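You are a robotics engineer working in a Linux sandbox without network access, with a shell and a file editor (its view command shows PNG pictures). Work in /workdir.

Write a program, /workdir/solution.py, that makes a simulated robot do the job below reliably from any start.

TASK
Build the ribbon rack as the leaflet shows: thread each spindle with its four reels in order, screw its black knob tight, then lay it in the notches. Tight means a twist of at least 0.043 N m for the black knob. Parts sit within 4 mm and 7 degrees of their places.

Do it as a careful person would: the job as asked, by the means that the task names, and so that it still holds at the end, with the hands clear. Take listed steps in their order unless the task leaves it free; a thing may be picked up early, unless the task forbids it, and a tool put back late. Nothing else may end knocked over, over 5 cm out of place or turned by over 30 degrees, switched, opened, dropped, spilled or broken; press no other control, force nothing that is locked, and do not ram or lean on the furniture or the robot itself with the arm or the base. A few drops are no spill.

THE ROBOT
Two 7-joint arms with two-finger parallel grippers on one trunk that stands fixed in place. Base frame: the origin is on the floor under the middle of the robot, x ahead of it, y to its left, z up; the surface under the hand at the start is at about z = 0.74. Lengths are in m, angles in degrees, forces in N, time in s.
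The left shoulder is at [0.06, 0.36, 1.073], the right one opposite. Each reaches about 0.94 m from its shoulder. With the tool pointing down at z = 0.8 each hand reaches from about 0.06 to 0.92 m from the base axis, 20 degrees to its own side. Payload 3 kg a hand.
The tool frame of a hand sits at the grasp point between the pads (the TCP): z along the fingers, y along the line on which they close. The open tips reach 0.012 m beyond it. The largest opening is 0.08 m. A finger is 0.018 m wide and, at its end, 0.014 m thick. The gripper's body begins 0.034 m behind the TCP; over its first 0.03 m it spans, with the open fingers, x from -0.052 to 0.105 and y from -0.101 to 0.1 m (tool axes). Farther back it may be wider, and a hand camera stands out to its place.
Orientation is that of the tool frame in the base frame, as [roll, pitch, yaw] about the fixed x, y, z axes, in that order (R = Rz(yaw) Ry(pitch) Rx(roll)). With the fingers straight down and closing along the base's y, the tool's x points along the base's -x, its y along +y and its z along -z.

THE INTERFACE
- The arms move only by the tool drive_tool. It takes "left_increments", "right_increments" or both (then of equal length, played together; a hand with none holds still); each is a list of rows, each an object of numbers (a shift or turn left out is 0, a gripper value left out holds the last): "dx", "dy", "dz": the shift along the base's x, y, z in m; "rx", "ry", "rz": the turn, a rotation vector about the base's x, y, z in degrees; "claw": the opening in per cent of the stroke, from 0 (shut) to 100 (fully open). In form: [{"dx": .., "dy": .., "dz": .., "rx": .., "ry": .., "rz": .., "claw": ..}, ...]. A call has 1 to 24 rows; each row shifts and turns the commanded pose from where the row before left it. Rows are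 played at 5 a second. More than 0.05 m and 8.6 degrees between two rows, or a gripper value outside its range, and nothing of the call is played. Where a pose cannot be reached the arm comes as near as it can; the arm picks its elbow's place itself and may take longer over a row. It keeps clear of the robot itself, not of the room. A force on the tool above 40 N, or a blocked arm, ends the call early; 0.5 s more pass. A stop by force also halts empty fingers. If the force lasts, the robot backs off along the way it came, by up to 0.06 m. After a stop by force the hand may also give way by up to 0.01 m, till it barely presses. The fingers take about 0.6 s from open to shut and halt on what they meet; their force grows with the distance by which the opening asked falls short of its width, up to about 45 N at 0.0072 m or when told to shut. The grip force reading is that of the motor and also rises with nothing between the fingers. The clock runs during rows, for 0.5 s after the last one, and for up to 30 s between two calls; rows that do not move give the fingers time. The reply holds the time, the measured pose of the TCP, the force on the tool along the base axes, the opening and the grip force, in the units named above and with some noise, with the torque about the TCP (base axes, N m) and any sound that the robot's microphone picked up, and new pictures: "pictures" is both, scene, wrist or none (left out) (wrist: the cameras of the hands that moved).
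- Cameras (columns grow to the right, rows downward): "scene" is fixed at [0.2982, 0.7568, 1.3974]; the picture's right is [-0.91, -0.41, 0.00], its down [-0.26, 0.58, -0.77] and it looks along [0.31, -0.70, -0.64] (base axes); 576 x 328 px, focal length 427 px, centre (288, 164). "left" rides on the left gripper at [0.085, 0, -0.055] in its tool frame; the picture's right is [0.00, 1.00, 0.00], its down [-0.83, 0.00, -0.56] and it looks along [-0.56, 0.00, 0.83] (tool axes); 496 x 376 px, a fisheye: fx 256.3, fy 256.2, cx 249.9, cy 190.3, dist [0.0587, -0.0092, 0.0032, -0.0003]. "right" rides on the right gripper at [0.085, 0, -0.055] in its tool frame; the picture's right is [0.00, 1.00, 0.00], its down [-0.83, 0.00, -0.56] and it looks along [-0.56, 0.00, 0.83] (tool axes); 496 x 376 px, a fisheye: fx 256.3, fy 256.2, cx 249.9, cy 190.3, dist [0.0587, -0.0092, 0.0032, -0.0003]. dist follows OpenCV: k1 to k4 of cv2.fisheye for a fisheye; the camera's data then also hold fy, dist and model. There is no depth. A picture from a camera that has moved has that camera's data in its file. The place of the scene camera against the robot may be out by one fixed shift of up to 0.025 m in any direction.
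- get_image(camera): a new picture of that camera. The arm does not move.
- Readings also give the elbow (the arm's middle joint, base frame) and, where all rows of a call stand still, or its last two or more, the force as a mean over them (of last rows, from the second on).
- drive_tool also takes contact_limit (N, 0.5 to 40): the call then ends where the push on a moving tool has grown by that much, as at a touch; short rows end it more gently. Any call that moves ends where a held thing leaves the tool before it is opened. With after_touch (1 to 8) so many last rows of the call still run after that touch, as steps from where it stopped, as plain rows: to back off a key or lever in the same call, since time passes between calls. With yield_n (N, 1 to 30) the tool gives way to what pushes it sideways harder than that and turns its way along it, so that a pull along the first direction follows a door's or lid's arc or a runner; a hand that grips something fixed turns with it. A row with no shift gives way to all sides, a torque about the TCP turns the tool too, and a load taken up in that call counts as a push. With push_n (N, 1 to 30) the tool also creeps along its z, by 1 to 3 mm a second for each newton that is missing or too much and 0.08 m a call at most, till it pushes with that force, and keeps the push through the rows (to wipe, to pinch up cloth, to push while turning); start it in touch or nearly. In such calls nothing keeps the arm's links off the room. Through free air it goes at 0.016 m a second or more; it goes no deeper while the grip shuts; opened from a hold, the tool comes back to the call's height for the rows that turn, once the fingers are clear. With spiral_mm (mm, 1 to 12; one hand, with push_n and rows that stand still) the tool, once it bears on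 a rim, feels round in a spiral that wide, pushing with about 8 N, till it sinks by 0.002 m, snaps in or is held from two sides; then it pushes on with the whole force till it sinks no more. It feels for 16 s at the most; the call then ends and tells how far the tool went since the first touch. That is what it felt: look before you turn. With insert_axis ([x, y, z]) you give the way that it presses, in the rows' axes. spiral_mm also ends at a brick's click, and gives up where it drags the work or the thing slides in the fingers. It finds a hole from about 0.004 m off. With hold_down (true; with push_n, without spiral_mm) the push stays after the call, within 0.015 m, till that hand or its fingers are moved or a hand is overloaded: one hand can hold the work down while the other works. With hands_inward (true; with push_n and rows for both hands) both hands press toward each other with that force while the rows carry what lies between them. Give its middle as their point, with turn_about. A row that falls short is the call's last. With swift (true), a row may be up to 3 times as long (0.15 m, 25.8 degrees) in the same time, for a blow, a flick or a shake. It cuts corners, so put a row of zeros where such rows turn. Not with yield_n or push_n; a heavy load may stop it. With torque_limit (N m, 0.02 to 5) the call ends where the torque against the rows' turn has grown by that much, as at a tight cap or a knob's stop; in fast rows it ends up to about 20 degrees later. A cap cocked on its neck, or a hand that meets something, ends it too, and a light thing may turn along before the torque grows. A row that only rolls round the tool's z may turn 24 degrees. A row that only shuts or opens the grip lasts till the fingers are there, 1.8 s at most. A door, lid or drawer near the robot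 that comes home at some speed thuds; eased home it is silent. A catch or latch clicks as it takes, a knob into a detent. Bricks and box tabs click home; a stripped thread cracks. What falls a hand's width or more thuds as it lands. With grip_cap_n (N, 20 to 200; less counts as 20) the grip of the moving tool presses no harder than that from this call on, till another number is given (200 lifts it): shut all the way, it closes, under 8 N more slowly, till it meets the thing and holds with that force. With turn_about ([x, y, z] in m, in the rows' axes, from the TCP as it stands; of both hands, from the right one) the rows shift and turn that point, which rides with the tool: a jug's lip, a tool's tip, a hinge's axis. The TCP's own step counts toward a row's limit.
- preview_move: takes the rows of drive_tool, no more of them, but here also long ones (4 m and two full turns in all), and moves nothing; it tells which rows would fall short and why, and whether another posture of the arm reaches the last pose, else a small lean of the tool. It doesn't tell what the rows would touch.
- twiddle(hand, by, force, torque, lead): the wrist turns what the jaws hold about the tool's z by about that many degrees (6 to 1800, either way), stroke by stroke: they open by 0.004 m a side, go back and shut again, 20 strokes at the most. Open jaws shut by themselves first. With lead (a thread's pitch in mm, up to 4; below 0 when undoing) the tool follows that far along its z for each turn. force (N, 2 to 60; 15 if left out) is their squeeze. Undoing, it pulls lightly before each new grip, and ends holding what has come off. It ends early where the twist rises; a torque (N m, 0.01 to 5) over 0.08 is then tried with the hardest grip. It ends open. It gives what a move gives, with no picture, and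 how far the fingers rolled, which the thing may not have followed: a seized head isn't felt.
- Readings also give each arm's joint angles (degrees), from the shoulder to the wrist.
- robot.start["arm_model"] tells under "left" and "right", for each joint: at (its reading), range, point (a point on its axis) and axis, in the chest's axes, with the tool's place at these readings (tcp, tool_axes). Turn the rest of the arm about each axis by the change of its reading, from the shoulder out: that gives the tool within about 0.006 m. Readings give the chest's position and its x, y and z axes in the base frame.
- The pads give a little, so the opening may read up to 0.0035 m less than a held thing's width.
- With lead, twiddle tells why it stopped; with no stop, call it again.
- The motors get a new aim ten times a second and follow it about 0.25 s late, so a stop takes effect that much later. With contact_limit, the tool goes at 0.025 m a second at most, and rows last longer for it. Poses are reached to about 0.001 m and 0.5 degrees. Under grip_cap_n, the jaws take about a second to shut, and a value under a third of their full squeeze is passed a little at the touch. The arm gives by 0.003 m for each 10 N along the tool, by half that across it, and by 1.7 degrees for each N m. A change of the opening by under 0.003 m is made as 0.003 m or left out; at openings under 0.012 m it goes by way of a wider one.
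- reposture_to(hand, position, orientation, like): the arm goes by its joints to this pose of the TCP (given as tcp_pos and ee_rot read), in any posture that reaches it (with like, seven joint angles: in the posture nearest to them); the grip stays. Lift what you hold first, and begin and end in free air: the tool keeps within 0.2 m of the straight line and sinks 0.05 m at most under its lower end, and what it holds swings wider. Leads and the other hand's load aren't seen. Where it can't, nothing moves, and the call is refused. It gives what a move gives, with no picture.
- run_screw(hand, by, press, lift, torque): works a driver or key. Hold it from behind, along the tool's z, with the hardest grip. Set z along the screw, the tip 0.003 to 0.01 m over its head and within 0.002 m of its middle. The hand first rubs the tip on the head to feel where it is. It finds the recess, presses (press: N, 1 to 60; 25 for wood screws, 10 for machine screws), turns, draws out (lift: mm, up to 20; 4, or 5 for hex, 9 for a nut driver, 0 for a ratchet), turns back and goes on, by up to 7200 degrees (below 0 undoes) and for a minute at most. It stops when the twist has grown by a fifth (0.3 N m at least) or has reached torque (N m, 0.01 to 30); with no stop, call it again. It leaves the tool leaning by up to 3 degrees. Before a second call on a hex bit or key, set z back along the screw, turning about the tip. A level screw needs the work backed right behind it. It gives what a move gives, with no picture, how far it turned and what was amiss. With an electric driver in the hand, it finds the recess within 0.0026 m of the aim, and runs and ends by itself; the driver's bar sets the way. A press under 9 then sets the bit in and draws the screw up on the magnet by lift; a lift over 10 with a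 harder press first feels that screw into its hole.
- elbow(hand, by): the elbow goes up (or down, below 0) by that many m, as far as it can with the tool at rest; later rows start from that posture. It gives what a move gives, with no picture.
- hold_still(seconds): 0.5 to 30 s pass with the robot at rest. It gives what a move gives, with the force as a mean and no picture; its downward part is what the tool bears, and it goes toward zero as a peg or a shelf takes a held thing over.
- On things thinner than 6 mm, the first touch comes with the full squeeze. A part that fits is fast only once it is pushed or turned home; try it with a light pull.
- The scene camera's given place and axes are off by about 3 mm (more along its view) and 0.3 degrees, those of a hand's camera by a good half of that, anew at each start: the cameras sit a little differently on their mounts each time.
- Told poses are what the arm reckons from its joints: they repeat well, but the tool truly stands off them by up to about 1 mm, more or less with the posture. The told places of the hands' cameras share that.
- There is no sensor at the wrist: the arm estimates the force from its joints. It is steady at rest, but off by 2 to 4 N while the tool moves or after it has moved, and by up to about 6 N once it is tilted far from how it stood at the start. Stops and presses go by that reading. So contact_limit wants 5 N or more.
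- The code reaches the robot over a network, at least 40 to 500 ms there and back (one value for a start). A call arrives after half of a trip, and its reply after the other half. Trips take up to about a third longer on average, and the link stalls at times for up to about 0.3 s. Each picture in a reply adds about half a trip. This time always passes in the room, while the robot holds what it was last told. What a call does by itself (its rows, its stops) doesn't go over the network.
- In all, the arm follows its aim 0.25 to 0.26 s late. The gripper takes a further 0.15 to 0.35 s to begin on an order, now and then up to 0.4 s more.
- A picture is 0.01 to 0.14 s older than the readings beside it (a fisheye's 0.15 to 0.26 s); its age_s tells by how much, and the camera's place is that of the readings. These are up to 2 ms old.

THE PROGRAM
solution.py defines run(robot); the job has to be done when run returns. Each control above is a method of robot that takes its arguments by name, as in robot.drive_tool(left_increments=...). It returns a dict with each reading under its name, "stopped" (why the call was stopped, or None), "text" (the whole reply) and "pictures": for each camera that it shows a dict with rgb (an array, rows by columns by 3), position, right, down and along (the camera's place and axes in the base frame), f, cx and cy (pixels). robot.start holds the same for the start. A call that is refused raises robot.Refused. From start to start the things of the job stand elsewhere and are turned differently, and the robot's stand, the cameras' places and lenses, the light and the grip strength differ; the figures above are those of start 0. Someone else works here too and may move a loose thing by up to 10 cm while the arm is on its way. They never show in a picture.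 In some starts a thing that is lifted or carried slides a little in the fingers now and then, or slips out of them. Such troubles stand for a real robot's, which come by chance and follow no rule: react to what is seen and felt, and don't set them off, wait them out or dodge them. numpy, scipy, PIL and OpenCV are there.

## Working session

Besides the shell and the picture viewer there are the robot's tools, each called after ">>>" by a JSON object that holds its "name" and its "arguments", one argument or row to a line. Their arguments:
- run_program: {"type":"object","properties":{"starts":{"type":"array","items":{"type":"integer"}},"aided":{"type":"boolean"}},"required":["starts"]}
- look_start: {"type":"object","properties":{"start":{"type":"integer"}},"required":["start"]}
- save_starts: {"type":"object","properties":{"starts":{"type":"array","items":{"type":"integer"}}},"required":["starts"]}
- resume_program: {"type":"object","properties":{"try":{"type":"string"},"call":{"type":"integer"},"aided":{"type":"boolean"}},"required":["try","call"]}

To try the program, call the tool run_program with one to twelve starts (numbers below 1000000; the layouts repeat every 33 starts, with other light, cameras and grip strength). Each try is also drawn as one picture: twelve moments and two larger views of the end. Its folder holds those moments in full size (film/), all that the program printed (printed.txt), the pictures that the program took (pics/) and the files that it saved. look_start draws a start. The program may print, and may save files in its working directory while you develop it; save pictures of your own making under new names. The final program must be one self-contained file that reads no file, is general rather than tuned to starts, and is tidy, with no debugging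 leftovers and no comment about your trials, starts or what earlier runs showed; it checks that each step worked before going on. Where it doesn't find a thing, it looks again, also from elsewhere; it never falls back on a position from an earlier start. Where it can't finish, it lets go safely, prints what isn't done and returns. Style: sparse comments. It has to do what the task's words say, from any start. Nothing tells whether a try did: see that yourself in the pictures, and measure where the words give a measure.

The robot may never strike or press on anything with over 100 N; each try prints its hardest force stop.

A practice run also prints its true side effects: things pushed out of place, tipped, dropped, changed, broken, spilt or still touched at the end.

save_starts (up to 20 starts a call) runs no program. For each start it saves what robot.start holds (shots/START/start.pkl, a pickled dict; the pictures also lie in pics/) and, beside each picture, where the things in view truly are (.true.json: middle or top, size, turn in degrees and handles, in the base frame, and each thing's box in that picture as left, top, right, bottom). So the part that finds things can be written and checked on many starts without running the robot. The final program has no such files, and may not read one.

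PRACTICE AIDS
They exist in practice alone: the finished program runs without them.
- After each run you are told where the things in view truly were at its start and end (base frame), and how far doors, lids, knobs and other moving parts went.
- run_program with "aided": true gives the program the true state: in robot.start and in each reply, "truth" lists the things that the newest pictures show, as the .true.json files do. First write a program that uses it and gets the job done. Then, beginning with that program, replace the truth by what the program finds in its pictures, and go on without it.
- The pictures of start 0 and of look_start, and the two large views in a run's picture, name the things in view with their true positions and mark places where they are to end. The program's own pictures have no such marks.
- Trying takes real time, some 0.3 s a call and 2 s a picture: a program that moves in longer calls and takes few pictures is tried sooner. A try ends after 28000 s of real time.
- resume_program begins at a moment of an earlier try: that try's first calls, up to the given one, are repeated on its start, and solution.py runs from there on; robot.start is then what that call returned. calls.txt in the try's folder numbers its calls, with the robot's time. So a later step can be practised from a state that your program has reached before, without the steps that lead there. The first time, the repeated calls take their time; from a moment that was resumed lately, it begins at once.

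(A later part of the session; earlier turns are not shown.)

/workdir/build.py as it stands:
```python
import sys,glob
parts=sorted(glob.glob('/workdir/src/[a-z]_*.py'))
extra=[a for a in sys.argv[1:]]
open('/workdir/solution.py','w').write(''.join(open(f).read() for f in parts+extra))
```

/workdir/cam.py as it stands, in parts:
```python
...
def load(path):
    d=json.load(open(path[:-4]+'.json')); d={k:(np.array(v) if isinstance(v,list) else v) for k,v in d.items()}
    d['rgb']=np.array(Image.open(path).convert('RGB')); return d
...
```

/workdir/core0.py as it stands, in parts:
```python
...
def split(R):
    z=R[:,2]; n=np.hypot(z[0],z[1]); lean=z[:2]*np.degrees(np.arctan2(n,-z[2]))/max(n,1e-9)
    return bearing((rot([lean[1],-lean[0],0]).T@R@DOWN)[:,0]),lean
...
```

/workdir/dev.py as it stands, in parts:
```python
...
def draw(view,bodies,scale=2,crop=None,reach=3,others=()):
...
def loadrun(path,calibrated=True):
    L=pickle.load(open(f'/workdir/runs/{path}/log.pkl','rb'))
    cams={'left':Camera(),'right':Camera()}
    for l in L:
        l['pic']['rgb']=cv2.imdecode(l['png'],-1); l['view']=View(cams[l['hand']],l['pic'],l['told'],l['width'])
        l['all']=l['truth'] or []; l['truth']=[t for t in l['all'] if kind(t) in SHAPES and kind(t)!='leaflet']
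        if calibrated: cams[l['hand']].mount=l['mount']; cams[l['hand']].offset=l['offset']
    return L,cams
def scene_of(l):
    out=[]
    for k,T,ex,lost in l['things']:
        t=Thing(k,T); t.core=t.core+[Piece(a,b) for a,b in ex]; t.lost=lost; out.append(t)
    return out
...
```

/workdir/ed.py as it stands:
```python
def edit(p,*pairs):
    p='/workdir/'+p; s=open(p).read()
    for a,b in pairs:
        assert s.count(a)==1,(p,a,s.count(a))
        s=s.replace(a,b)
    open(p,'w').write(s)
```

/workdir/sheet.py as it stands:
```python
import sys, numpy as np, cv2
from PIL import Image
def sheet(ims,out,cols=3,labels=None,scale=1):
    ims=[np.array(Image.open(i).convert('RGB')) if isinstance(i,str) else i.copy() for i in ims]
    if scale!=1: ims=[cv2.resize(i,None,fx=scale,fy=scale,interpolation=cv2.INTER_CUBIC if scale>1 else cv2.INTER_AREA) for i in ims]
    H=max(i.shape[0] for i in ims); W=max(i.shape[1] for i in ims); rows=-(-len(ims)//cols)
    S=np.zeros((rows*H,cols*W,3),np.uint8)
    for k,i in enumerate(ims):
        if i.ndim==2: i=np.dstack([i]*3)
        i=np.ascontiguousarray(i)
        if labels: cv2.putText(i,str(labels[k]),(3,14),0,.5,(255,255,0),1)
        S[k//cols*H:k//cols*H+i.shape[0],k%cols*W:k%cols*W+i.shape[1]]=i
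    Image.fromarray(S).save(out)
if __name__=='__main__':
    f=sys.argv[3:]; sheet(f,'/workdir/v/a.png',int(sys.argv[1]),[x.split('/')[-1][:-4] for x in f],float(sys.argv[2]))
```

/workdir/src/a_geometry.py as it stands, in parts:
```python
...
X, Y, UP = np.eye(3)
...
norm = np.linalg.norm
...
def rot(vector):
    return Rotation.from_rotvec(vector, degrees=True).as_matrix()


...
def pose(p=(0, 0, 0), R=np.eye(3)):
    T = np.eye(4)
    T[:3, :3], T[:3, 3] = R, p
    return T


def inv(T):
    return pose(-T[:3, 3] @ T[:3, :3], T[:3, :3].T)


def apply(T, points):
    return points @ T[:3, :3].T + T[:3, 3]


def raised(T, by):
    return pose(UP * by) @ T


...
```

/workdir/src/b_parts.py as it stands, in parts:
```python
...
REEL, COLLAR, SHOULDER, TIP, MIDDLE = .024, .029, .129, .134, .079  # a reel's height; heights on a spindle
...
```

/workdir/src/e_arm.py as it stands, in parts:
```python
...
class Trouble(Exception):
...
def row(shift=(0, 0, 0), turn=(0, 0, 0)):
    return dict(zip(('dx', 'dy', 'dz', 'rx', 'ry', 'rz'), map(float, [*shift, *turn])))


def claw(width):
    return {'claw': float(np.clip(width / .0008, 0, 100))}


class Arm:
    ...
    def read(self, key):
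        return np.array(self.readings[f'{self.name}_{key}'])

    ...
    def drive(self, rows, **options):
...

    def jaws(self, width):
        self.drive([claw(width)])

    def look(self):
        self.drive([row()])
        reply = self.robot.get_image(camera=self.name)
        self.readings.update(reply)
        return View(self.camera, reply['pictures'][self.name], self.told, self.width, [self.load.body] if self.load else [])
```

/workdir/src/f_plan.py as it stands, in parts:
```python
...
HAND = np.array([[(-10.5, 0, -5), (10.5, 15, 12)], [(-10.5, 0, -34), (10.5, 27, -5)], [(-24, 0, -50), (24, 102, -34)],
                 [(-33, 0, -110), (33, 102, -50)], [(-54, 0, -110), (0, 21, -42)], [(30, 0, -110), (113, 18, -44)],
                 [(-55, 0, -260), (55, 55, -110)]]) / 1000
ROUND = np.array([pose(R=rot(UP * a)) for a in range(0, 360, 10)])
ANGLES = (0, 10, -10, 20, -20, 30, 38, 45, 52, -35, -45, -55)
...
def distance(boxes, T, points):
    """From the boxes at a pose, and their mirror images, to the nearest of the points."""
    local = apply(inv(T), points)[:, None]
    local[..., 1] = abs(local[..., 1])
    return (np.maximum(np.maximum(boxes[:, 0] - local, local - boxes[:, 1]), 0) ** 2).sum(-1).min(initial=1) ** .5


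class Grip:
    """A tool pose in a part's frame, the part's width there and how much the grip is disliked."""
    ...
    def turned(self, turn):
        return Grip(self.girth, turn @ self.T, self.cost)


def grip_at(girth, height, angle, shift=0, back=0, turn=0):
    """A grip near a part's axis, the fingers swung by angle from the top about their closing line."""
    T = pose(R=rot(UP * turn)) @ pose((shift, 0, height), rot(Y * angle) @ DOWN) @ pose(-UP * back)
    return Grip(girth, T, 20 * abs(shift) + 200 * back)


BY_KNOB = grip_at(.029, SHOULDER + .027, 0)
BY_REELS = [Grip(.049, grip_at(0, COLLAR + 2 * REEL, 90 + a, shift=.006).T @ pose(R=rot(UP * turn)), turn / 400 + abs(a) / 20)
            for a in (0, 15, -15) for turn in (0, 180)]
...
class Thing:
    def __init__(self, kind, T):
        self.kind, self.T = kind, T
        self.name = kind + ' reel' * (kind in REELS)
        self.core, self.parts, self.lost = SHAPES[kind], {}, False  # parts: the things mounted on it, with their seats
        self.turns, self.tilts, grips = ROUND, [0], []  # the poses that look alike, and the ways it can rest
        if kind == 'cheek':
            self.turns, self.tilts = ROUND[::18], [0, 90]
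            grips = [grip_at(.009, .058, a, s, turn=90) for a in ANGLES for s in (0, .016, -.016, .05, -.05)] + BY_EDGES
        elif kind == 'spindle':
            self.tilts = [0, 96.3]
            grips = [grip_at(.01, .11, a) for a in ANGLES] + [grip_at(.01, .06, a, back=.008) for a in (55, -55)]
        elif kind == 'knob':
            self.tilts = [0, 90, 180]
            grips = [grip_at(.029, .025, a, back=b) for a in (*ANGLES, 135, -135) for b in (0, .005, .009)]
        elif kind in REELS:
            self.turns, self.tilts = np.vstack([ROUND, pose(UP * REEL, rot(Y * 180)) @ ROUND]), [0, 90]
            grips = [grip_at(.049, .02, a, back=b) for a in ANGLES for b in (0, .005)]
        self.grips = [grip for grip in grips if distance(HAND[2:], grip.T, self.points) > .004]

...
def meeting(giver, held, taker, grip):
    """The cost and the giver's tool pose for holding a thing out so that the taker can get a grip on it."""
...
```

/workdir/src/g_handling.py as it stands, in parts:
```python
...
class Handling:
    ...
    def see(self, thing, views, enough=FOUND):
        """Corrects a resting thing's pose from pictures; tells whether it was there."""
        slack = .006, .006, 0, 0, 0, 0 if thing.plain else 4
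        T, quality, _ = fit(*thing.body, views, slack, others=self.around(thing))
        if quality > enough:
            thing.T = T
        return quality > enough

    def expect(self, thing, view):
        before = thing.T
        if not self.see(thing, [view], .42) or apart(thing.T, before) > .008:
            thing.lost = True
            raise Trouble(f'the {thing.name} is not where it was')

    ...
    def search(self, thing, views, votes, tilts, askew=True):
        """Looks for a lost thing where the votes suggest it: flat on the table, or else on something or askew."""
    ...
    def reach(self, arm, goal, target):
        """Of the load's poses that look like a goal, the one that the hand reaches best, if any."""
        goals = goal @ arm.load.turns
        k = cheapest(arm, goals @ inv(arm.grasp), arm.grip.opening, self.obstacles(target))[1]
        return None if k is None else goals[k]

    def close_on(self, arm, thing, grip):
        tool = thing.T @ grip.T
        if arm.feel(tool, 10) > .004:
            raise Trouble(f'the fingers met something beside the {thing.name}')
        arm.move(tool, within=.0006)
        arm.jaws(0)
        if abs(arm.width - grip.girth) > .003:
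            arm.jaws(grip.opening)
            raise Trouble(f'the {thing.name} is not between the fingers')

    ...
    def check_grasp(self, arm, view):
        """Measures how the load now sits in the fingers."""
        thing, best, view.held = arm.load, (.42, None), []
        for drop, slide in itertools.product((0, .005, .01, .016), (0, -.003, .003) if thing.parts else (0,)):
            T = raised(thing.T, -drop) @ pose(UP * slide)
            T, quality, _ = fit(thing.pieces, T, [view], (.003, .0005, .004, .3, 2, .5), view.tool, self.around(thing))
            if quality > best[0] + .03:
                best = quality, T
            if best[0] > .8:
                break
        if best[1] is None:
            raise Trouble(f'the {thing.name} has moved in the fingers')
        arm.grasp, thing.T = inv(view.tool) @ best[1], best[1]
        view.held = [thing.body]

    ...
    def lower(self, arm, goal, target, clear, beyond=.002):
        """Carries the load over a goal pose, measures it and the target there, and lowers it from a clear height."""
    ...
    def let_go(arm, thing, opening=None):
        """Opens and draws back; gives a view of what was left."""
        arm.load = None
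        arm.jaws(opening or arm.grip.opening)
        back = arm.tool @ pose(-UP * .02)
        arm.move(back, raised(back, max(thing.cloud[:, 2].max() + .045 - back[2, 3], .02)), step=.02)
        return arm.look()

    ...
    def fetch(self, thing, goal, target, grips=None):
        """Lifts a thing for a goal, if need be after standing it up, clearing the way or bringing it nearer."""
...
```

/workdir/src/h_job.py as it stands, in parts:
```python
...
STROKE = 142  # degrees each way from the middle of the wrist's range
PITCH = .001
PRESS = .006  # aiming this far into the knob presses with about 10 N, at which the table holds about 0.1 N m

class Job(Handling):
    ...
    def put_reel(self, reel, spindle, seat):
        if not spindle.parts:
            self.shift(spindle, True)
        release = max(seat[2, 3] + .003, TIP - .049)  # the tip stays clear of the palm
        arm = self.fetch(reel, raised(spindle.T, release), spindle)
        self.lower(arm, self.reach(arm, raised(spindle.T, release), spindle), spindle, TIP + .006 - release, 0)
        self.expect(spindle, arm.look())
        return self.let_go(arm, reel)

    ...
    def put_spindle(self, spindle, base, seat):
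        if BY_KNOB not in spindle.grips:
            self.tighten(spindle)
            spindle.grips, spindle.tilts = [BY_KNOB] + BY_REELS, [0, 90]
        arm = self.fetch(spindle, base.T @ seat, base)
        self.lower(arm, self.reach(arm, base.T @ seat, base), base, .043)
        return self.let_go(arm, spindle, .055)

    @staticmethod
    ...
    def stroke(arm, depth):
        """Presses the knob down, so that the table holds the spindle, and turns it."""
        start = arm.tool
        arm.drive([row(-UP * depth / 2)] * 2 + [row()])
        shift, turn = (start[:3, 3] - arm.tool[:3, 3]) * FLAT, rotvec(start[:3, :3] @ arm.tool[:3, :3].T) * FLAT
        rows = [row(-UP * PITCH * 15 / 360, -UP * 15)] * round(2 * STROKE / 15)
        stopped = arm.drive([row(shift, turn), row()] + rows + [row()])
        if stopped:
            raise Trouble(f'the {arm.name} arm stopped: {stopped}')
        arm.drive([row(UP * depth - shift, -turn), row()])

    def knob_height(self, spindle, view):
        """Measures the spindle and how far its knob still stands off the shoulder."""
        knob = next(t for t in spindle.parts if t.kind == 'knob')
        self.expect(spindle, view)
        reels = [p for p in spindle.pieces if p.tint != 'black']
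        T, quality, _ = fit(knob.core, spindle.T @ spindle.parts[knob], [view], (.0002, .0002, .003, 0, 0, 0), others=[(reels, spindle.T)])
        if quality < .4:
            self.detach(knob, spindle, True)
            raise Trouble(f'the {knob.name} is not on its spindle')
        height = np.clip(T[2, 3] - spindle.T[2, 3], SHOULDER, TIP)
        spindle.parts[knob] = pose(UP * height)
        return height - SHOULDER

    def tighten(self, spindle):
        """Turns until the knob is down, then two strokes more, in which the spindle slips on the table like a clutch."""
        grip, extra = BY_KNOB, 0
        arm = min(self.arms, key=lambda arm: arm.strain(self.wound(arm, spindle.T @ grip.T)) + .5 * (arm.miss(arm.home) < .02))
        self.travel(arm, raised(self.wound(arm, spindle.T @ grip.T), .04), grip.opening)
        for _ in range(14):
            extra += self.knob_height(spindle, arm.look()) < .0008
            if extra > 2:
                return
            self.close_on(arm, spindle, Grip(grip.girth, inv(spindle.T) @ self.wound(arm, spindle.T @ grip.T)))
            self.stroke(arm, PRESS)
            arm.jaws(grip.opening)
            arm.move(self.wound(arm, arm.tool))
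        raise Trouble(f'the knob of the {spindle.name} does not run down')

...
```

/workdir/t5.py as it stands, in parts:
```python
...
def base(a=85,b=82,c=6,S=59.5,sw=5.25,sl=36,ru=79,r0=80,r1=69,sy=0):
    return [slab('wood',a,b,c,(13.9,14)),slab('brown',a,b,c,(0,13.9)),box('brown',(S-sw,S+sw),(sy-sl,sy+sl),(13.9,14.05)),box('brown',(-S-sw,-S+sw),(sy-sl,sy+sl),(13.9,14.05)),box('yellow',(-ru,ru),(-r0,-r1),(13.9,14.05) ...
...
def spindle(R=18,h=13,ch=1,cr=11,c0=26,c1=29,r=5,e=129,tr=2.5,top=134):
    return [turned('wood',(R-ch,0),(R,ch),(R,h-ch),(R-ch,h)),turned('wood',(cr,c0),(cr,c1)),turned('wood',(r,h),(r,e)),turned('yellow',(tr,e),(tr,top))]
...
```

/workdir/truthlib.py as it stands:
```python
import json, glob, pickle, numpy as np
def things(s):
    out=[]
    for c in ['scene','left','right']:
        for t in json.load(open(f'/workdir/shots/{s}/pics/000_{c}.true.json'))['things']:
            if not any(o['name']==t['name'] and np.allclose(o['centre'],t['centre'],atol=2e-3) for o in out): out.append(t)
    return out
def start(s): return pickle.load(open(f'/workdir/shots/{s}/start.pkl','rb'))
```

```bash
cd /workdir; grep -B9 -A2 "slipped out" runs/021_start7/printed.txt | cut -c1-170; echo; grep -E "t[0-9]+ knob_height" runs/021_start10/printed.txt | awk '{printf "%s(%s) ",$5,$7}'; echo; for s in 28 12 2; do grep -E "t[0-9]+ knob_height" runs/021_start$s/printed.txt | awk '{printf "%s ",$5}'; echo; done; grep -B8 -A7 "\[529\]" runs/021_start31/printed.txt | cut -c1-170; sed -n 625,636p runs/021_start7/calls.txt
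```

```text
[601] #100 t1156 knob_height 0.00 q 0.77 n 109
    [601] elbow [ 63.7  40.4 -38.2] -> [39.6 24.3 -9.8] 
    #101 g/pick spindle q 0.87 n 263 moved [-0.3 -0.3  0. ] err [ 0.1  0.2 -0. ]
[613] #102 t1183 pick spindle right lean 0 cost 0.0 w 0.0289
    #103 grasp spindle q 0.77 moved [ 1.9 -0.5  0.3] [ 0.2  0.3 -0. ] err [ 0.4 -1.  -1.6]
    [616] elbow [  0.7   5.7 -34.2] -> [-17.8   2.  -15.5] 
    [627] elbow [-26.9  20.3  39. ] -> [-27.3  18.3  39.1] 
[631] #104 t1223 hand_over done
   [632] drive_tool travel/move/drive ['heard: thud', 'stopped in row 15 (left hand): the held thing left the tool; the commanded pose is now the measured one']
Trouble: the back spindle slipped out.
   [634] drive_tool draw_back/move/drive ['heard: thud, thud']
    [675] elbow [-2.8 29.2 30.6] -> [23.  24.2 -0.6] 

2.91(0.86) 2.24(0.85) 1.38(0.85) 0.53(0.84) 0.00(0.82) 0.00(0.80) 3.64(0.76) 2.17(0.82) 1.50(0.83) 0.50(0.81) 0.00(0.80) 0.00(0.83) 
3.72 2.85 2.30 1.18 0.50 0.00 0.00 3.93 3.36 2.64 1.89 0.84 0.04 0.00 0.00 
4.03 2.84 2.08 1.21 0.58 0.00 0.00 4.08 3.43 2.47 1.95 0.95 0.51 0.00 0.00 
3.44 2.72 1.99 1.17 0.36 0.00 0.00 3.91 3.27 2.37 1.60 0.90 0.13 0.00 0.00 
    [503] stroke [8.3, 6.8, -1.0] knob [0.58, 0.181, 0.888] 23.0 spindle -126.0 j7 -176.4
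[507] #92 t765 seated knob True q 0.89 n 77
    [507] elbow [-18.8  12.1  38.4] -> [ 6.7  6.8 12.5] 
    #93 g/knob_height spindle q 0.89 n 263 moved [0.4 0.3 0. ] err [ 0.   0.3 -0. ]
[514] #93 t779 knob_height 3.65 q 0.89 n 84
    [521] stroke [10.7, 9.3, -0.9] knob [0.579, 0.181, 0.888] 98.0 spindle -127.0 j7 -177.4
    #94 g/knob_height spindle q 0.86 n 356 moved [-0.6 -0.1  0. ] err [-0.6  0.2 -0. ]
[526] #94 t802 knob_height 3.06 q 0.87 n 113
   [529] drive_tool close_on/jaws/drive ['stopped in row 1 (left hand): the force on the tool passed its limit at 40 N (the readings are from after the stop); the command
    [532] stroke [0.9, -1.4, -0.9] knob [0.578, 0.181, 0.892] 173.0 spindle 7.0 j7 -176.6
    #95 g/knob_height spindle q 0.87 n 349 moved [-0.2  0.   0. ] err [ 0.2  0.2 -0. ]
[537] #95 t824 knob_height 3.04 q 0.84 n 113
    [543] stroke [11.1, 10.4, -1.0] knob [0.578, 0.181, 0.887] -112.0 spindle 7.0 j7 -175.4
    #96 g/knob_height spindle q 0.83 n 352 moved [-1. -0.  0.] err [-0.8 -0.9 -0. ]
[548] #96 t845 knob_height 2.40 q 0.81 n 112
    [554] stroke [11.7, 10.0, -1.5] knob [0.576, 0.182, 0.886] -37.0 spindle 7.0 j7 -174.9
625 1210.2 s drive_tool
626 1211.7 s drive_tool
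627 1214.0 s drive_tool
628 1215.5 s drive_tool
629 1216.6 s reposture_to
630 1221.7 s drive_tool
631 1223.2 s drive_tool
632 1227.0 s drive_tool
633 1228.6 s drive_tool
634 1230.2 s drive_tool
635 1234.4 s drive_tool
636 1235.8 s drive_tool
```

```bash
cd /workdir; cat > /tmp/s.py <<'E'
exec(open('/workdir/dev.py').read())
ims=[];lab=[]
for path,n,kinds in [('021_start7',102,['spindle']),('021_start7',103,['spindle']),('021_start7',104,['spindle']),('021_start10',70,['spindle']),('021_start13',40,['yellow']),('021_start31',44,['spindle'])]:
    L,_=loadrun(path); l=L[n]; A=scene_of(l)
    S=[t for t in A if t.kind in kinds and norm(t.T[:2,3]-l['told'][:2,3])<.15]
    ims.append(draw(l['view'],[t.body for t in S],1.1,None)); lab.append(f'{path} {n} {l["tag"]}')
sheet(ims,'/workdir/v/a.png',3,lab)
E
python3 /tmp/s.py
```

```text
(no output)
```

View /workdir/v/a.png

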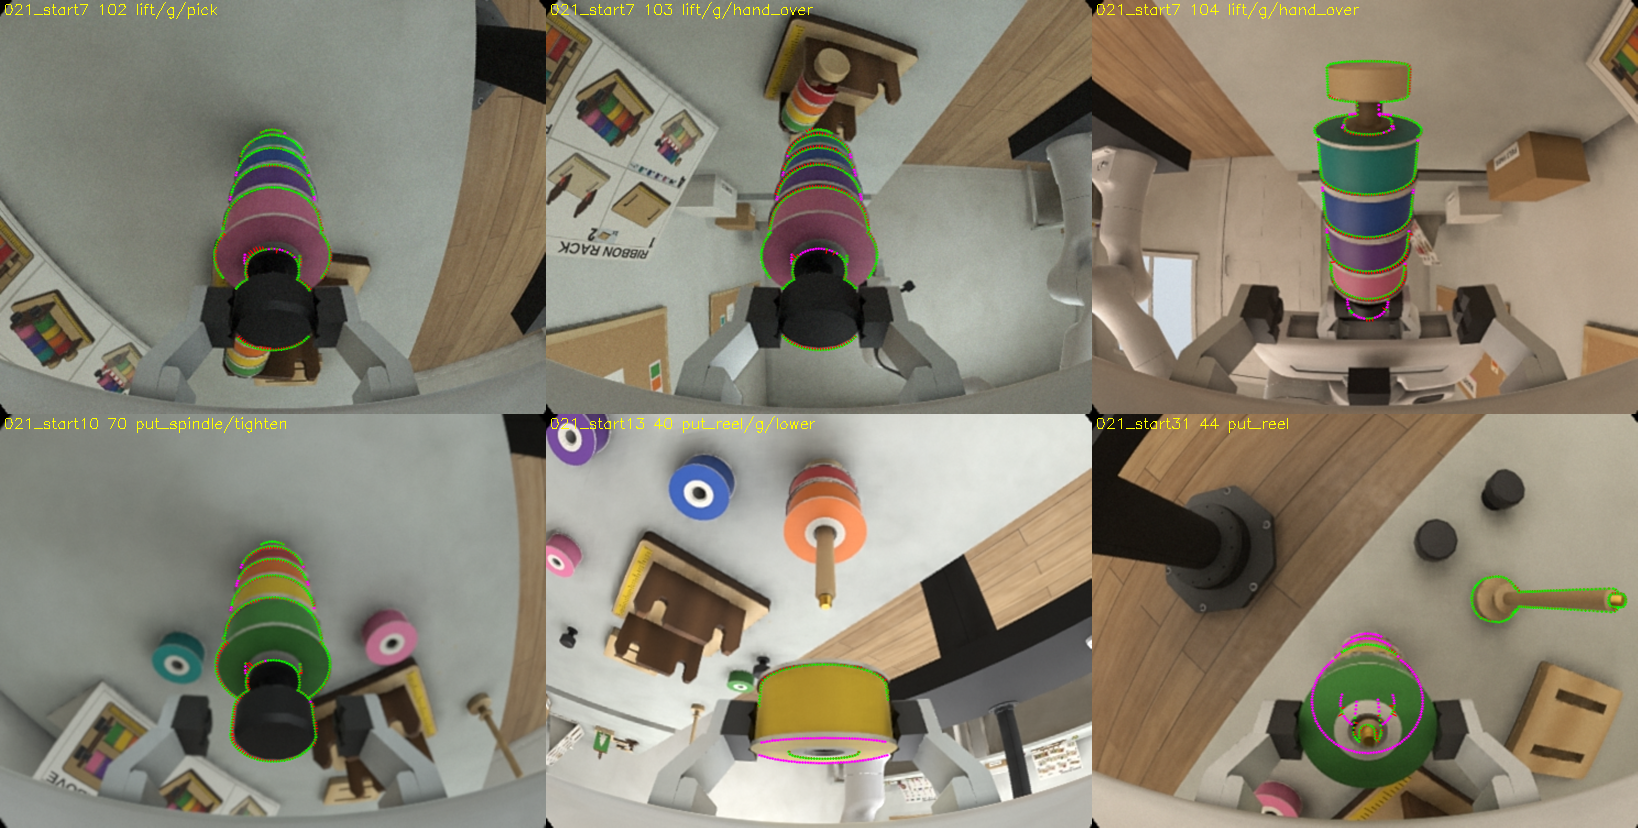

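```bash
cd /workdir; cat > /tmp/sl.py <<'E'
import glob,re,numpy as np
for d in sorted(glob.glob('/workdir/runs/0[12][17]_start*/printed.txt')):
    out=[]
    for l in open(d):
        m=re.search(r'grasp (\w+) q \S+ moved \[(.*?)\]',l)
        if m and float(m.group(2).split()[2])>2.5: out.append(m.group(1)+' '+m.group(2).split()[2])
        m=re.search(r'the (.*) slipped',l)
        if m: out.append('OUT '+m.group(1))
        m=re.search(r'the (.*) is not where it was',l)
        if m and len(out)<5: out.append('MOVED '+m.group(1))
    print(d.split('/')[-2],out)
E
python3 /tmp/sl.py; sed -n 520,533p runs/021_start31/calls.txt
cat > ex15.py <<'E'


def run(robot):
    np.set_printoptions(precision=4,suppress=True,linewidth=200)
    r=dict(robot.start)
    def P(r): print(r['time'],r['left_tcp_pos'],r['left_ee_rot'],r['left_force'],r['left_gripper_width'],r['stopped'],[(t['centre'],t['tilt'],t['yaw']) for t in r['truth'] if ('knob' in t['name'] or 'spindle' in t['name']) and norm(np.array(t['centre'][:2])-r['left_tcp_pos'][:2])<.03])
    P(r); print(r['left_joint angles'])
    P(robot.drive_tool(left_increments=[claw(0)]))
    P(robot.drive_tool(left_increments=[row()]))
E
python3 build.py ex15.py
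```

```text
011_start0 []
017_start0 ['spindle 2.8']
017_start1 ['OUT yellow reel', 'MOVED front knob', 'spindle 3.3', 'blue 5.4']
017_start23 ['OUT orange reel', 'MOVED green reel', 'spindle 3.1', 'spindle 3.9']
017_start3 ['yellow 7.1', 'OUT green reel', 'spindle 3.', 'spindle 3.6']
017_start31 ['MOVED red reel', 'MOVED red reel', 'MOVED red reel', 'MOVED red reel', 'MOVED red reel']
017_start9 ['MOVED front knob', 'MOVED front knob', 'spindle 3.2']
021_start10 ['OUT orange reel', 'spindle 2.8', 'OUT pink reel', 'MOVED back knob', 'knob 5.']
021_start11 ['spindle 2.8', 'spindle 3.7']
021_start12 ['teal 5.8', 'spindle 3.2']
021_start13 ['cheek 14.2', 'spindle 3.4', 'spindle 3.8']
021_start2 ['spindle 2.8', 'spindle 3.1']
021_start28 ['spindle 2.8', 'MOVED blue reel', 'spindle 3.1']
021_start31 ['spindle 3.7']
021_start4 ['OUT yellow reel', 'MOVED back knob', 'spindle 4.4']
021_start5 ['spindle 3.3', 'spindle 2.7']
021_start6 ['spindle 6.2', 'spindle 3.2']
021_start7 ['spindle 3.9', 'OUT back spindle']
021_start8 ['spindle 3.7', 'purple 4.6', 'spindle 5.3']
520 790.8 s drive_tool
521 791.8 s drive_tool
522 793.0 s drive_tool
523 798.4 s drive_tool
524 801.6 s drive_tool
525 802.4 s drive_tool
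526 802.5 s get_image
527 803.7 s drive_tool
528 805.0 s drive_tool
529 806.1 s drive_tool
530 807.3 s drive_tool
531 812.3 s drive_tool
532 813.3 s drive_tool
533 814.5 s drive_tool
```

>>> {"name": "resume_program", "arguments": {
  "try": "runs/021_start31",
  "call": 528,
  "aided": true
}}

```text
start 31: the program ran to its end; ended at 807 s after 2 calls; force stops 1, the hardest at 40 N; side effects: rack knob is still touched; picture: runs/022_start31/film.png
truly, at the start (base frame, m): rack base middle [0.73, 0.04, 0.747], turned -90.0 degrees; notched cheek middle [0.75, 0.264, 0.783], turned -69.0 degrees; notched cheek middle [0.77, 0.214, 0.783], turned -69.0 degrees; wooden spindle middle [0.616, 0.273, 0.807], turned -116.0 degrees; red ribbon reel middle [0.866, -0.087, 0.752], turned -33.0 degrees; orange ribbon reel middle [0.777, -0.115, 0.752], turned 76.0 degrees; yellow ribbon reel middle [0.673, -0.127, 0.752], turned 76.0 degrees; green ribbon reel middle [0.878, 0.074, 0.752], turned 43.0 degrees; wooden spindle middle [0.632, 0.185, 0.807], turned 10.0 degrees; teal ribbon reel middle [0.578, -0.125, 0.752], turned -104.0 degrees; blue ribbon reel middle [0.639, -0.248, 0.752], turned -123.0 degrees; purple ribbon reel middle [0.821, -0.21, 0.752], turned -39.0 degrees; pink ribbon reel middle [0.596, 0.004, 0.752], turned 76.0 degrees; black knob middle [0.564, 0.341, 0.755], turned 72.0 degrees; black knob middle [0.549, 0.269, 0.755], turned 160.0 degrees; cheek block middle [0.76, 0.239, 0.748], turned -69.0 degrees
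truly, at the end (base frame, m): rack base middle [0.73, 0.04, 0.747], turned -90.0 degrees; notched cheek middle [0.73, -0.019, 0.781], turned -90.0 degrees; notched cheek middle [0.729, 0.1, 0.781], turned -90.0 degrees; wooden spindle middle [0.578, 0.181, 0.807], turned -127.0 degrees; red ribbon reel middle [0.696, 0.078, 0.795], turned -180.0 degrees; orange ribbon reel middle [0.696, 0.053, 0.795], turned 0.0 degrees; yellow ribbon reel middle [0.696, 0.027, 0.795], turned 0.0 degrees; green ribbon reel middle [0.696, 0.003, 0.795], turned 0.0 degrees; wooden spindle middle [0.696, 0.053, 0.796], turned 180.0 degrees; teal ribbon reel middle [0.578, 0.182, 0.781], turned -73.0 degrees; blue ribbon reel middle [0.578, 0.182, 0.805], turned -96.0 degrees; purple ribbon reel middle [0.578, 0.181, 0.829], turned -10.0 degrees; pink ribbon reel middle [0.578, 0.181, 0.853], turned 144.0 degrees; black knob middle [0.696, -0.024, 0.796], turned 0.0 degrees; black knob middle [0.578, 0.181, 0.888], turned 98.0 degrees; cheek block middle [0.76, 0.24, 0.748], turned -69.0 degrees
805.0 [0.5786, 0.1813, 0.8954] [180.0, -0.1, -102.3] [-1.3, -1.3, -1.0] 0.0479 None [([0.579, 0.181, 0.807], 0, -127.0), ([0.579, 0.181, 0.888], 0, 98.0)]
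[25.6, 15.1, -6.5, 127.5, 2.9, 37.5, 94.7]
806.1 [0.5786, 0.1814, 0.8958] [179.9, -0.1, -102.3] [-0.5, -0.5, -0.2] 0.0291 stopped in row 1 (left hand): the force on the tool passed its limit at 40 N (the readings are from after the stop); the commanded pose is now the measured one [([0.578, 0.181, 0.807], 0, -127.0), ([0.578, 0.181, 0.888], 0, 98.0)]
807.4 [0.5786, 0.1814, 0.8957] [179.9, -0.1, -102.3] [-0.3, -0.5, -0.5] 0.0294 None [([0.578, 0.181, 0.807], 0, -127.0), ([0.578, 0.181, 0.888], 0, 98.0)]
```

```bash
cd /workdir; ls -t runs | head -3
python3 - <<'E'
s=open('/workdir/ex15.py').read()
s=s.replace("P(robot.drive_tool(left_increments=[claw(0)]))","P(robot.drive_tool(left_increments=[claw(.033),claw(0)]))")
open('/workdir/ex15.py','w').write(s)
E
python3 build.py ex15.py
```

```text
022_start31
021_start7
021_start6
```

>>> {"name": "resume_program", "arguments": {
  "try": "runs/021_start31",
  "call": 528,
  "aided": true
}}

```text
start 31: the program ran to its end; ended at 807 s after 2 calls; force stops 0; side effects: rack knob is still touched; picture: runs/023_start31/film.png
truly, at the start (base frame, m): rack base middle [0.73, 0.04, 0.747], turned -90.0 degrees; notched cheek middle [0.75, 0.264, 0.783], turned -69.0 degrees; notched cheek middle [0.77, 0.214, 0.783], turned -69.0 degrees; wooden spindle middle [0.616, 0.273, 0.807], turned -116.0 degrees; red ribbon reel middle [0.866, -0.087, 0.752], turned -33.0 degrees; orange ribbon reel middle [0.777, -0.115, 0.752], turned 76.0 degrees; yellow ribbon reel middle [0.673, -0.127, 0.752], turned 76.0 degrees; green ribbon reel middle [0.878, 0.074, 0.752], turned 43.0 degrees; wooden spindle middle [0.632, 0.185, 0.807], turned 10.0 degrees; teal ribbon reel middle [0.578, -0.125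, 0.752], turned -104.0 degrees; blue ribbon reel middle [0.639, -0.248, 0.752], turned -123.0 degrees; purple ribbon reel middle [0.821, -0.21, 0.752], turned -39.0 degrees; pink ribbon reel middle [0.596, 0.004, 0.752], turned 76.0 degrees; black knob middle [0.564, 0.341, 0.755], turned 72.0 degrees; black knob middle [0.549, 0.269, 0.755], turned 160.0 degrees; cheek block middle [0.76, 0.239, 0.748], turned -69.0 degrees
truly, at the end (base frame, m): rack base middle [0.73, 0.04, 0.747], turned -90.0 degrees; notched cheek middle [0.73, -0.019, 0.781], turned -90.0 degrees; notched cheek middle [0.729, 0.1, 0.781], turned -90.0 degrees; wooden spindle middle [0.579, 0.181, 0.807], turned -127.0 degrees; red ribbon reel middle [0.696, 0.078, 0.795], turned -180.0 degrees; orange ribbon reel middle [0.696, 0.053, 0.795], turned 0.0 degrees; yellow ribbon reel middle [0.696, 0.027, 0.795], turned 0.0 degrees; green ribbon reel middle [0.696, 0.003, 0.795], turned 0.0 degrees; wooden spindle middle [0.696, 0.053, 0.796], turned 180.0 degrees; teal ribbon reel middle [0.578, 0.182, 0.781], turned -73.0 degrees; blue ribbon reel middle [0.578, 0.181, 0.805], turned -96.0 degrees; purple ribbon reel middle [0.578, 0.181, 0.829], turned -10.0 degrees; pink ribbon reel middle [0.578, 0.181, 0.853], turned 144.0 degrees; black knob middle [0.696, -0.024, 0.796], turned 0.0 degrees; black knob middle [0.579, 0.181, 0.888], turned 98.0 degrees; cheek block middle [0.76, 0.24, 0.748], turned -69.0 degrees
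805.0 [0.5786, 0.1813, 0.8954] [180.0, -0.1, -102.3] [-1.3, -1.3, -1.0] 0.0479 None [([0.579, 0.181, 0.807], 0, -127.0), ([0.579, 0.181, 0.888], 0, 98.0)]
[25.6, 15.1, -6.5, 127.5, 2.9, 37.5, 94.7]
806.5 [0.5787, 0.1812, 0.8955] [180.0, -0.1, -102.3] [-1.2, -1.4, -1.0] 0.0294 None [([0.579, 0.181, 0.807], 0, -127.0), ([0.579, 0.181, 0.888], 0, 98.0)]
807.4 [0.5787, 0.1812, 0.8955] [180.0, -0.1, -102.3] [-1.3, -1.4, -1.0] 0.0294 None [([0.579, 0.181, 0.807], 0, -127.0), ([0.579, 0.181, 0.888], 0, 98.0)]
```

```bash
cd /workdir; grep -h " stroke " runs/021_start*/printed.txt | python3 -c "
import sys,re,numpy as np
F=np.array([eval(re.search(r'stroke (\[.*?\])',l).group(1)) for l in sys.stdin]); print(len(F),np.percentile(F,[0,2,10,50,90,100],axis=0))"
python3 - <<'E'
from ed import edit
edit('src/e_arm.py',("""    def jaws(self, width):
        self.drive([claw(width)])
""","""    def jaws(self, *widths):
        if self.drive([claw(width) for width in widths]):
            self.drive([claw(widths[-1])])
"""))
edit('src/f_plan.py',
("SHOULDER + .027, 0)","SHOULDER + .021, 0)"),
("90 + a, shift=.006)","90 + a, shift=-.004)"),
("grip_at(.029, .025, a, back=b) for a in (*ANGLES, 135, -135) for b in (0, .005, .009)","grip_at(.029, .022, a, back=b) for a in (*ANGLES, 135, -135) for b in (0, .005, .01)"),
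("grip_at(.049, .02, a, back=b) for a in ANGLES for b in (0, .005)","grip_at(.049, .016, a, back=b) for a in ANGLES for b in (0, .004, .009)"))
edit('src/g_handling.py',
("        arm.jaws(0)\n","        arm.jaws(grip.girth + .004, 0)\n"),
("arm.load, (.42, None), []","arm.load, (.33, None), []"))
edit('src/h_job.py',
("TIP - .049)","TIP - .045)"),
("""TIP + .006 - release, 0)
        self.expect(spindle, arm.look())""","""TIP + .006 - release, 0)
        self.see(spindle, [arm.look()])"""),
("""        arm = self.fetch(spindle, base.T @ seat, base)
        self.lower(arm, self.reach(arm, base.T @ seat, base), base, .043)
        return self.let_go(arm, spindle, .055)
""","""        short = .006 * any(t.kind == 'spindle' for t in base.parts)  # the fingers stay above the other spindle's reels
        arm = self.fetch(spindle, base.T @ seat, base)
        self.lower(arm, raised(self.reach(arm, base.T @ seat, base), short), base, .043 - short, 0 if short else .002)
        return self.let_go(arm, spindle, .054)
"""),
("""        start = arm.tool
        arm.drive([row(-UP * depth / 2)] * 2 + [row()])
""","""        start = arm.tool
        arm.drive([row(-UP * depth / 2)] * 2 + [row()])
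        while arm.read('force')[2] < 8:
            if depth > .012:
                raise Trouble('the knob gives way under the press')
            arm.drive([row(-UP * .0015), row()])
            depth += .0015
"""),
("""        height = np.clip(T[2, 3] - spindle.T[2, 3], SHOULDER, TIP)
        spindle.parts[knob] = pose(UP * height)
""","""        height = T[2, 3] - spindle.T[2, 3]
        spindle.parts[knob] = pose(UP * np.clip(height, SHOULDER, TIP))
"""),
('''"""Turns until the knob is down, then two strokes more, in which the spindle slips on the table like a clutch."""
        grip, extra = BY_KNOB, 0''','''"""Turns for more than the thread's length, and until the knob sinks no more: the spindle then slips like a clutch."""
        grip, heights = BY_KNOB, []'''),
("""        for _ in range(14):
            extra += self.knob_height(spindle, arm.look()) < .0008
            if extra > 2:
                return
""","""        for strokes in range(16):
            heights.append(self.knob_height(spindle, arm.look()))
            if strokes * 2 * STROKE > THREAD and heights[-1] < .0015 and heights[-3] - heights[-1] < .0006:
                spindle.parts[next(t for t in spindle.parts if t.kind == 'knob')] = pose(UP * SHOULDER)
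                return
"""),
("PITCH = .001\n","PITCH, THREAD = .001, 1850  # m a turn; degrees from the tip to tight\n"))
E
cat > /tmp/m.py <<'E'
exec(open('/workdir/dev.py').read())
s=pickle.load(open('/workdir/shots/0/start.pkl','rb')); A=[Arm(None,dict(s),n) for n in('left','right')]
for g,t in (A,A[::-1]):
    print([round(min(meeting(g,BY_KNOB,t,G.turned(r))[0] for r in ROUND),2) for G in BY_REELS])
E
python3 /tmp/m.py; cat t9.py | head -50
```

```text
175 [[ 0.9   -1.4   -2.9  ]
 [ 6.692  5.    -1.904]
 [ 8.14   6.8   -0.96 ]
 [10.3    8.5    0.   ]
 [12.52  11.66   1.96 ]
 [16.6   17.5    6.4  ]]
[inf, np.float64(0.66), np.float64(1.17), np.float64(0.83), inf, np.float64(2.03)]
[inf, np.float64(0.66), np.float64(1.11), np.float64(0.83), inf, np.float64(2.04)]
from dev import *
from truthlib import things, start
class R: pass
class Sim(Job):
    def take_stock(self): pass
    def tag(self,arm,thing,T,grip,but):
        y,l=yaw_and_lean(T[:3,:3]); gap=room(arm,T[None],grip.opening,self.obstacles(thing,but))[0]
        return arm.name[0].upper()+(f'/{norm(l):.0f}°' if norm(l)>1 else '')+(f'({gap*1e3:.0f})' if gap<.01 else '')+(f'[{grip.cost:.1f}]' if grip.cost>.01 else '')
    def pick(self,arm,thing,grip):
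        self.log.append(thing.kind[:4]+self.tag(arm,thing,thing.T@grip.T,grip,None)); arm.load,arm.grasp,arm.grip=thing,inv(grip.T),grip
    def hand_over(self,giver,tool,grip):
        t=self.other(giver); t.load,t.grasp,t.grip=giver.load,inv(grip.T),grip; giver.load=None; self.log.append('pass')
    def lower(self,arm,goal,target,*a):
        arm.load.T=goal; g=self.tag(arm,arm.load,goal@inv(arm.grasp),arm.grip,target)
        if not target: self.log.append('>%.2f,%.2f'%tuple(goal[:2,3]))
        if len(g)>1 : self.log.append('@'+g)
        if not np.isfinite(arm.strain(goal@inv(arm.grasp))): self.log.append('!!STRAIN')
    def let_go(self,arm,*a): arm.load=None
    def expect(self,*a): pass
    def stroke(self,*a): pass
    def tighten(self,sp): pass
    def inspect(self): pass
    def draw_back(self): raise KeyError('recover')
    def seated(self,*a): return True
Arm.look=lambda s:None
def make(s,rng):
    r=R(); r.start=start(s); J=Sim(r); J.log=[]
    TT=[t for t in things(s) if kind(t) in SHAPES and kind(t) not in('leaflet','block')]
    J.things=[Thing(kind(t),tpose(t)) for t in TT]
    if len(J.things)!=15: print(s,'only',len(J.things)); return None
    ck=J.all('cheek'); J.things.append(Thing('block',pose((ck[0].T[:3,3]+ck[1].T[:3,3])*FLAT/2+UP*TABLE,ck[0].T[:3,:3])))
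    for _ in range(999):
        lf=Thing('leaflet',pose((.895+rng.uniform(-.015,.03),rng.uniform(-.07,.17),TABLE),rot(UP*rng.uniform(-13,13))))
        if cKDTree(lf.cloud*FLAT).query(J.obstacles()*FLAT)[0].min()>.012: break
    J.things.append(lf); return J
if __name__=='__main__':
    rng=np.random.default_rng(int(sys.argv[1]))
    for s in range(int(sys.argv[2]),33,2):
        J=make(s,rng); t0=time.time()
        if not J: continue
        try: J.build()
        except KeyError as e: J.log.append('!!'+str(e))
        print(s,'%.0fs'%(time.time()-t0),' '.join(J.log),flush=True)
```

```bash
cd /workdir; python3 - <<'E'
from ed import edit
edit('src/f_plan.py',
("SHOULDER + .021, 0)","SHOULDER + .023, 0)"),
("""BY_REELS = [Grip(.049, grip_at(0, COLLAR + 2 * REEL, 90 + a, shift=-.004).T @ pose(R=rot(UP * turn)), turn / 400 + abs(a) / 20)
            for a in (0, 15, -15) for turn in (0, 180)]""",
"""BY_REELS = [Grip(.049, grip_at(0, COLLAR + 2 * REEL - down, 90 + a, shift).T @ pose(R=rot(UP * turn)), turn / 400 + abs(a) / 3)
            for a, shift in ((0, -.004), (15, .002), (-15, .002)) for turn, down in ((0, .004), (180, 0))]"""))
E
python3 /tmp/m.py; (timeout 550 python3 t9.py 1 0 > /tmp/a0.txt 2>&1 &  timeout 550 python3 t9.py 1 1 > /tmp/a1.txt 2>&1; wait); cat /tmp/a0.txt /tmp/a1.txt | sort -n | python3 -c "
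import sys,re
for l in sys.stdin:
    w=l.split(); print(w[0],w[1],[' '.join(w[i:i+2]) if w[i+1:i+2] and w[i+1][0]=='@' else 'pass' for i in range(len(w)) if w[i]=='pass'], [x for x in w if '!' in x or 'Trouble' in x], len([x for x in w if x[0]=='>']))"
```

```text
[np.float64(3.57), np.float64(0.66), np.float64(1.08), np.float64(0.83), inf, np.float64(0.92)]
[np.float64(3.57), np.float64(0.66), np.float64(1.02), np.float64(0.83), inf, np.float64(0.93)]Traceback (most recent call last):
  File "<string>", line 4, in <module>
    w=l.split(); print(w[0],w[1],[' '.join(w[i:i+2]) if w[i+1:i+2] and w[i+1][0]=='@' else 'pass' for i in range(len(w)) if w[i]=='pass'], [x for x in w if '!' in x or 'Trouble' in x], len([x for x in w if x[0]=='>']))
                            ~^^^
IndexError: list index out of range
```

```bash
cd /workdir; tail -8 /tmp/a0.txt | cut -c1-200
```

```text
  File "/workdir/t9.py", line 41, in <module>
    try: J.build()
         ~~~~~~~^^
  File "<string>", line 1106, in build
  File "<string>", line 1223, in put_reel
  File "<string>", line 825, in see
  File "<string>", line 345, in fit
AttributeError: 'NoneType' object has no attribute 'outline'
```

```bash
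cd /workdir; sed -i 's/    def expect(self,\*a): pass/    def expect(self,*a): pass\n    def see(self,*a): return True/' t9.py; cat > t9s.sh <<'E'
(timeout 570 python3 t9.py $1 0 > /tmp/a0.txt 2>&1 &  timeout 570 python3 t9.py $1 1 > /tmp/a1.txt 2>&1; wait); cat /tmp/a0.txt /tmp/a1.txt | sort -n | python3 -c "
import sys,re
for l in sys.stdin:
    w=l.split(); print(*w[:2],[w[i+1] for i in range(len(w)-1) if w[i]=='pass' and w[i+1][0]=='@'], [x for x in w if '!' in x or 'Trouble' in x], len([x for x in w if x[0]=='>']),end=' | ')"
E
bash t9s.sh 1
```

```text
0 4s ['@L[0.5]', '@L[0.5]'] [] 2 | 1 4s ['@R[0.5]', '@R[0.5]'] [] 2 | 2 2s ['@R[0.5]', '@R[0.5]'] [] 1 | 3 4s ['@L[0.5]', '@L[0.5]'] [] 3 | 4 4s ['@L[0.5]', '@L[0.5]'] [] 2 | 5 3s ['@R[0.5]', '@R[0.5]'] [] 2 | 6 2s ['@L[0.5]', '@L[0.5]'] [] 1 | 7 3s ['@L[0.5]', '@L[0.5]'] [] 2 | 8 3s ['@L[0.5]', '@L[0.5]'] [] 2 | 9 5s ['@L[0.5]', '@L[0.5]'] [] 1 | 10 7s ['@L[0.5]', '@L[0.5]'] [] 2 | 11 3s ['@L[0.5]', '@L[0.5]'] [] 2 | 12 5s ['@L[0.5]', '@L[0.5]'] [] 2 | 13 5s ['@R[0.5]', '@R[0.5]'] [] 2 | 14 4s ['@L[0.5]', '@L[0.5]'] [] 2 | 15 4s ['@L[0.5]', '@L[0.5]'] [] 2 | 16 4s ['@L[0.5]', '@L[0.5]'] [] 2 | 17 5s ['@L[0.5]', '@L[0.5]'] [] 1 | 18 3s ['@L[0.5]', '@L[0.5]'] [] 2 | 19 3s ['@L[0.5]', '@L[0.5]'] [] 1 | 20 4s ['@L[0.5]', '@L[0.5]'] [] 2 | 21 3s ['@L[0.5]', '@L[0.5]'] [] 2 | 22 13s ['@L[0.5]', '@L[0.5]'] [] 3 | 23 6s ['@R/20°[0.5]', '@R[0.5]'] [] 3 | 24 8s ['@R[0.5]', '@R[0.5]'] [] 3 | 25 4s ['@L[0.5]', '@L[0.5]'] [] 2 | 26 4s ['@L[0.5]', '@R[0.5]'] [] 2 | 27 4s ['@L[0.5]', '@L[0.5]'] [] 2 | 28 3s ['@R[0.5]', '@R[0.5]'] [] 2 | 29 2s ['@R[0.5]', '@R[0.5]'] [] 2 | 30 6s ['@L[0.5]', '@L[0.5]'] [] 2 | 31 4s ['@L[0.5]', '@L[0.5]'] [] 2 | 32 2s ['@L[0.5]', '@L[0.5]'] [] 2 | 
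```

```bash
cd /workdir; python3 - <<'E'
from ed import edit
edit('src/h_job.py',
("""        short = .006 * any(t.kind == 'spindle' for t in base.parts)  # the fingers stay above the other spindle's reels
        arm = self.fetch(spindle, base.T @ seat, base)
        self.lower(arm, raised(self.reach(arm, base.T @ seat, base), short), base, .043 - short, 0 if short else .002)
""","""        arm = self.fetch(spindle, base.T @ seat, base)
        goal, short = self.reach(arm, base.T @ seat, base), 0
        for other in [apply(base.T @ T, t.points) for t, T in base.parts.items() if t.kind == 'spindle']:
            short = .006  # the hand stays above the other spindle's reels
            while short < .025 and distance(HAND[2:], raised(goal, short) @ inv(arm.grasp), other) < .003:
                short += .002
        self.lower(arm, raised(goal, short), base, .043 - short, 0 if short else .002)
"""))
E
python3 build.py hooks.py
```

```text
(no output)
```

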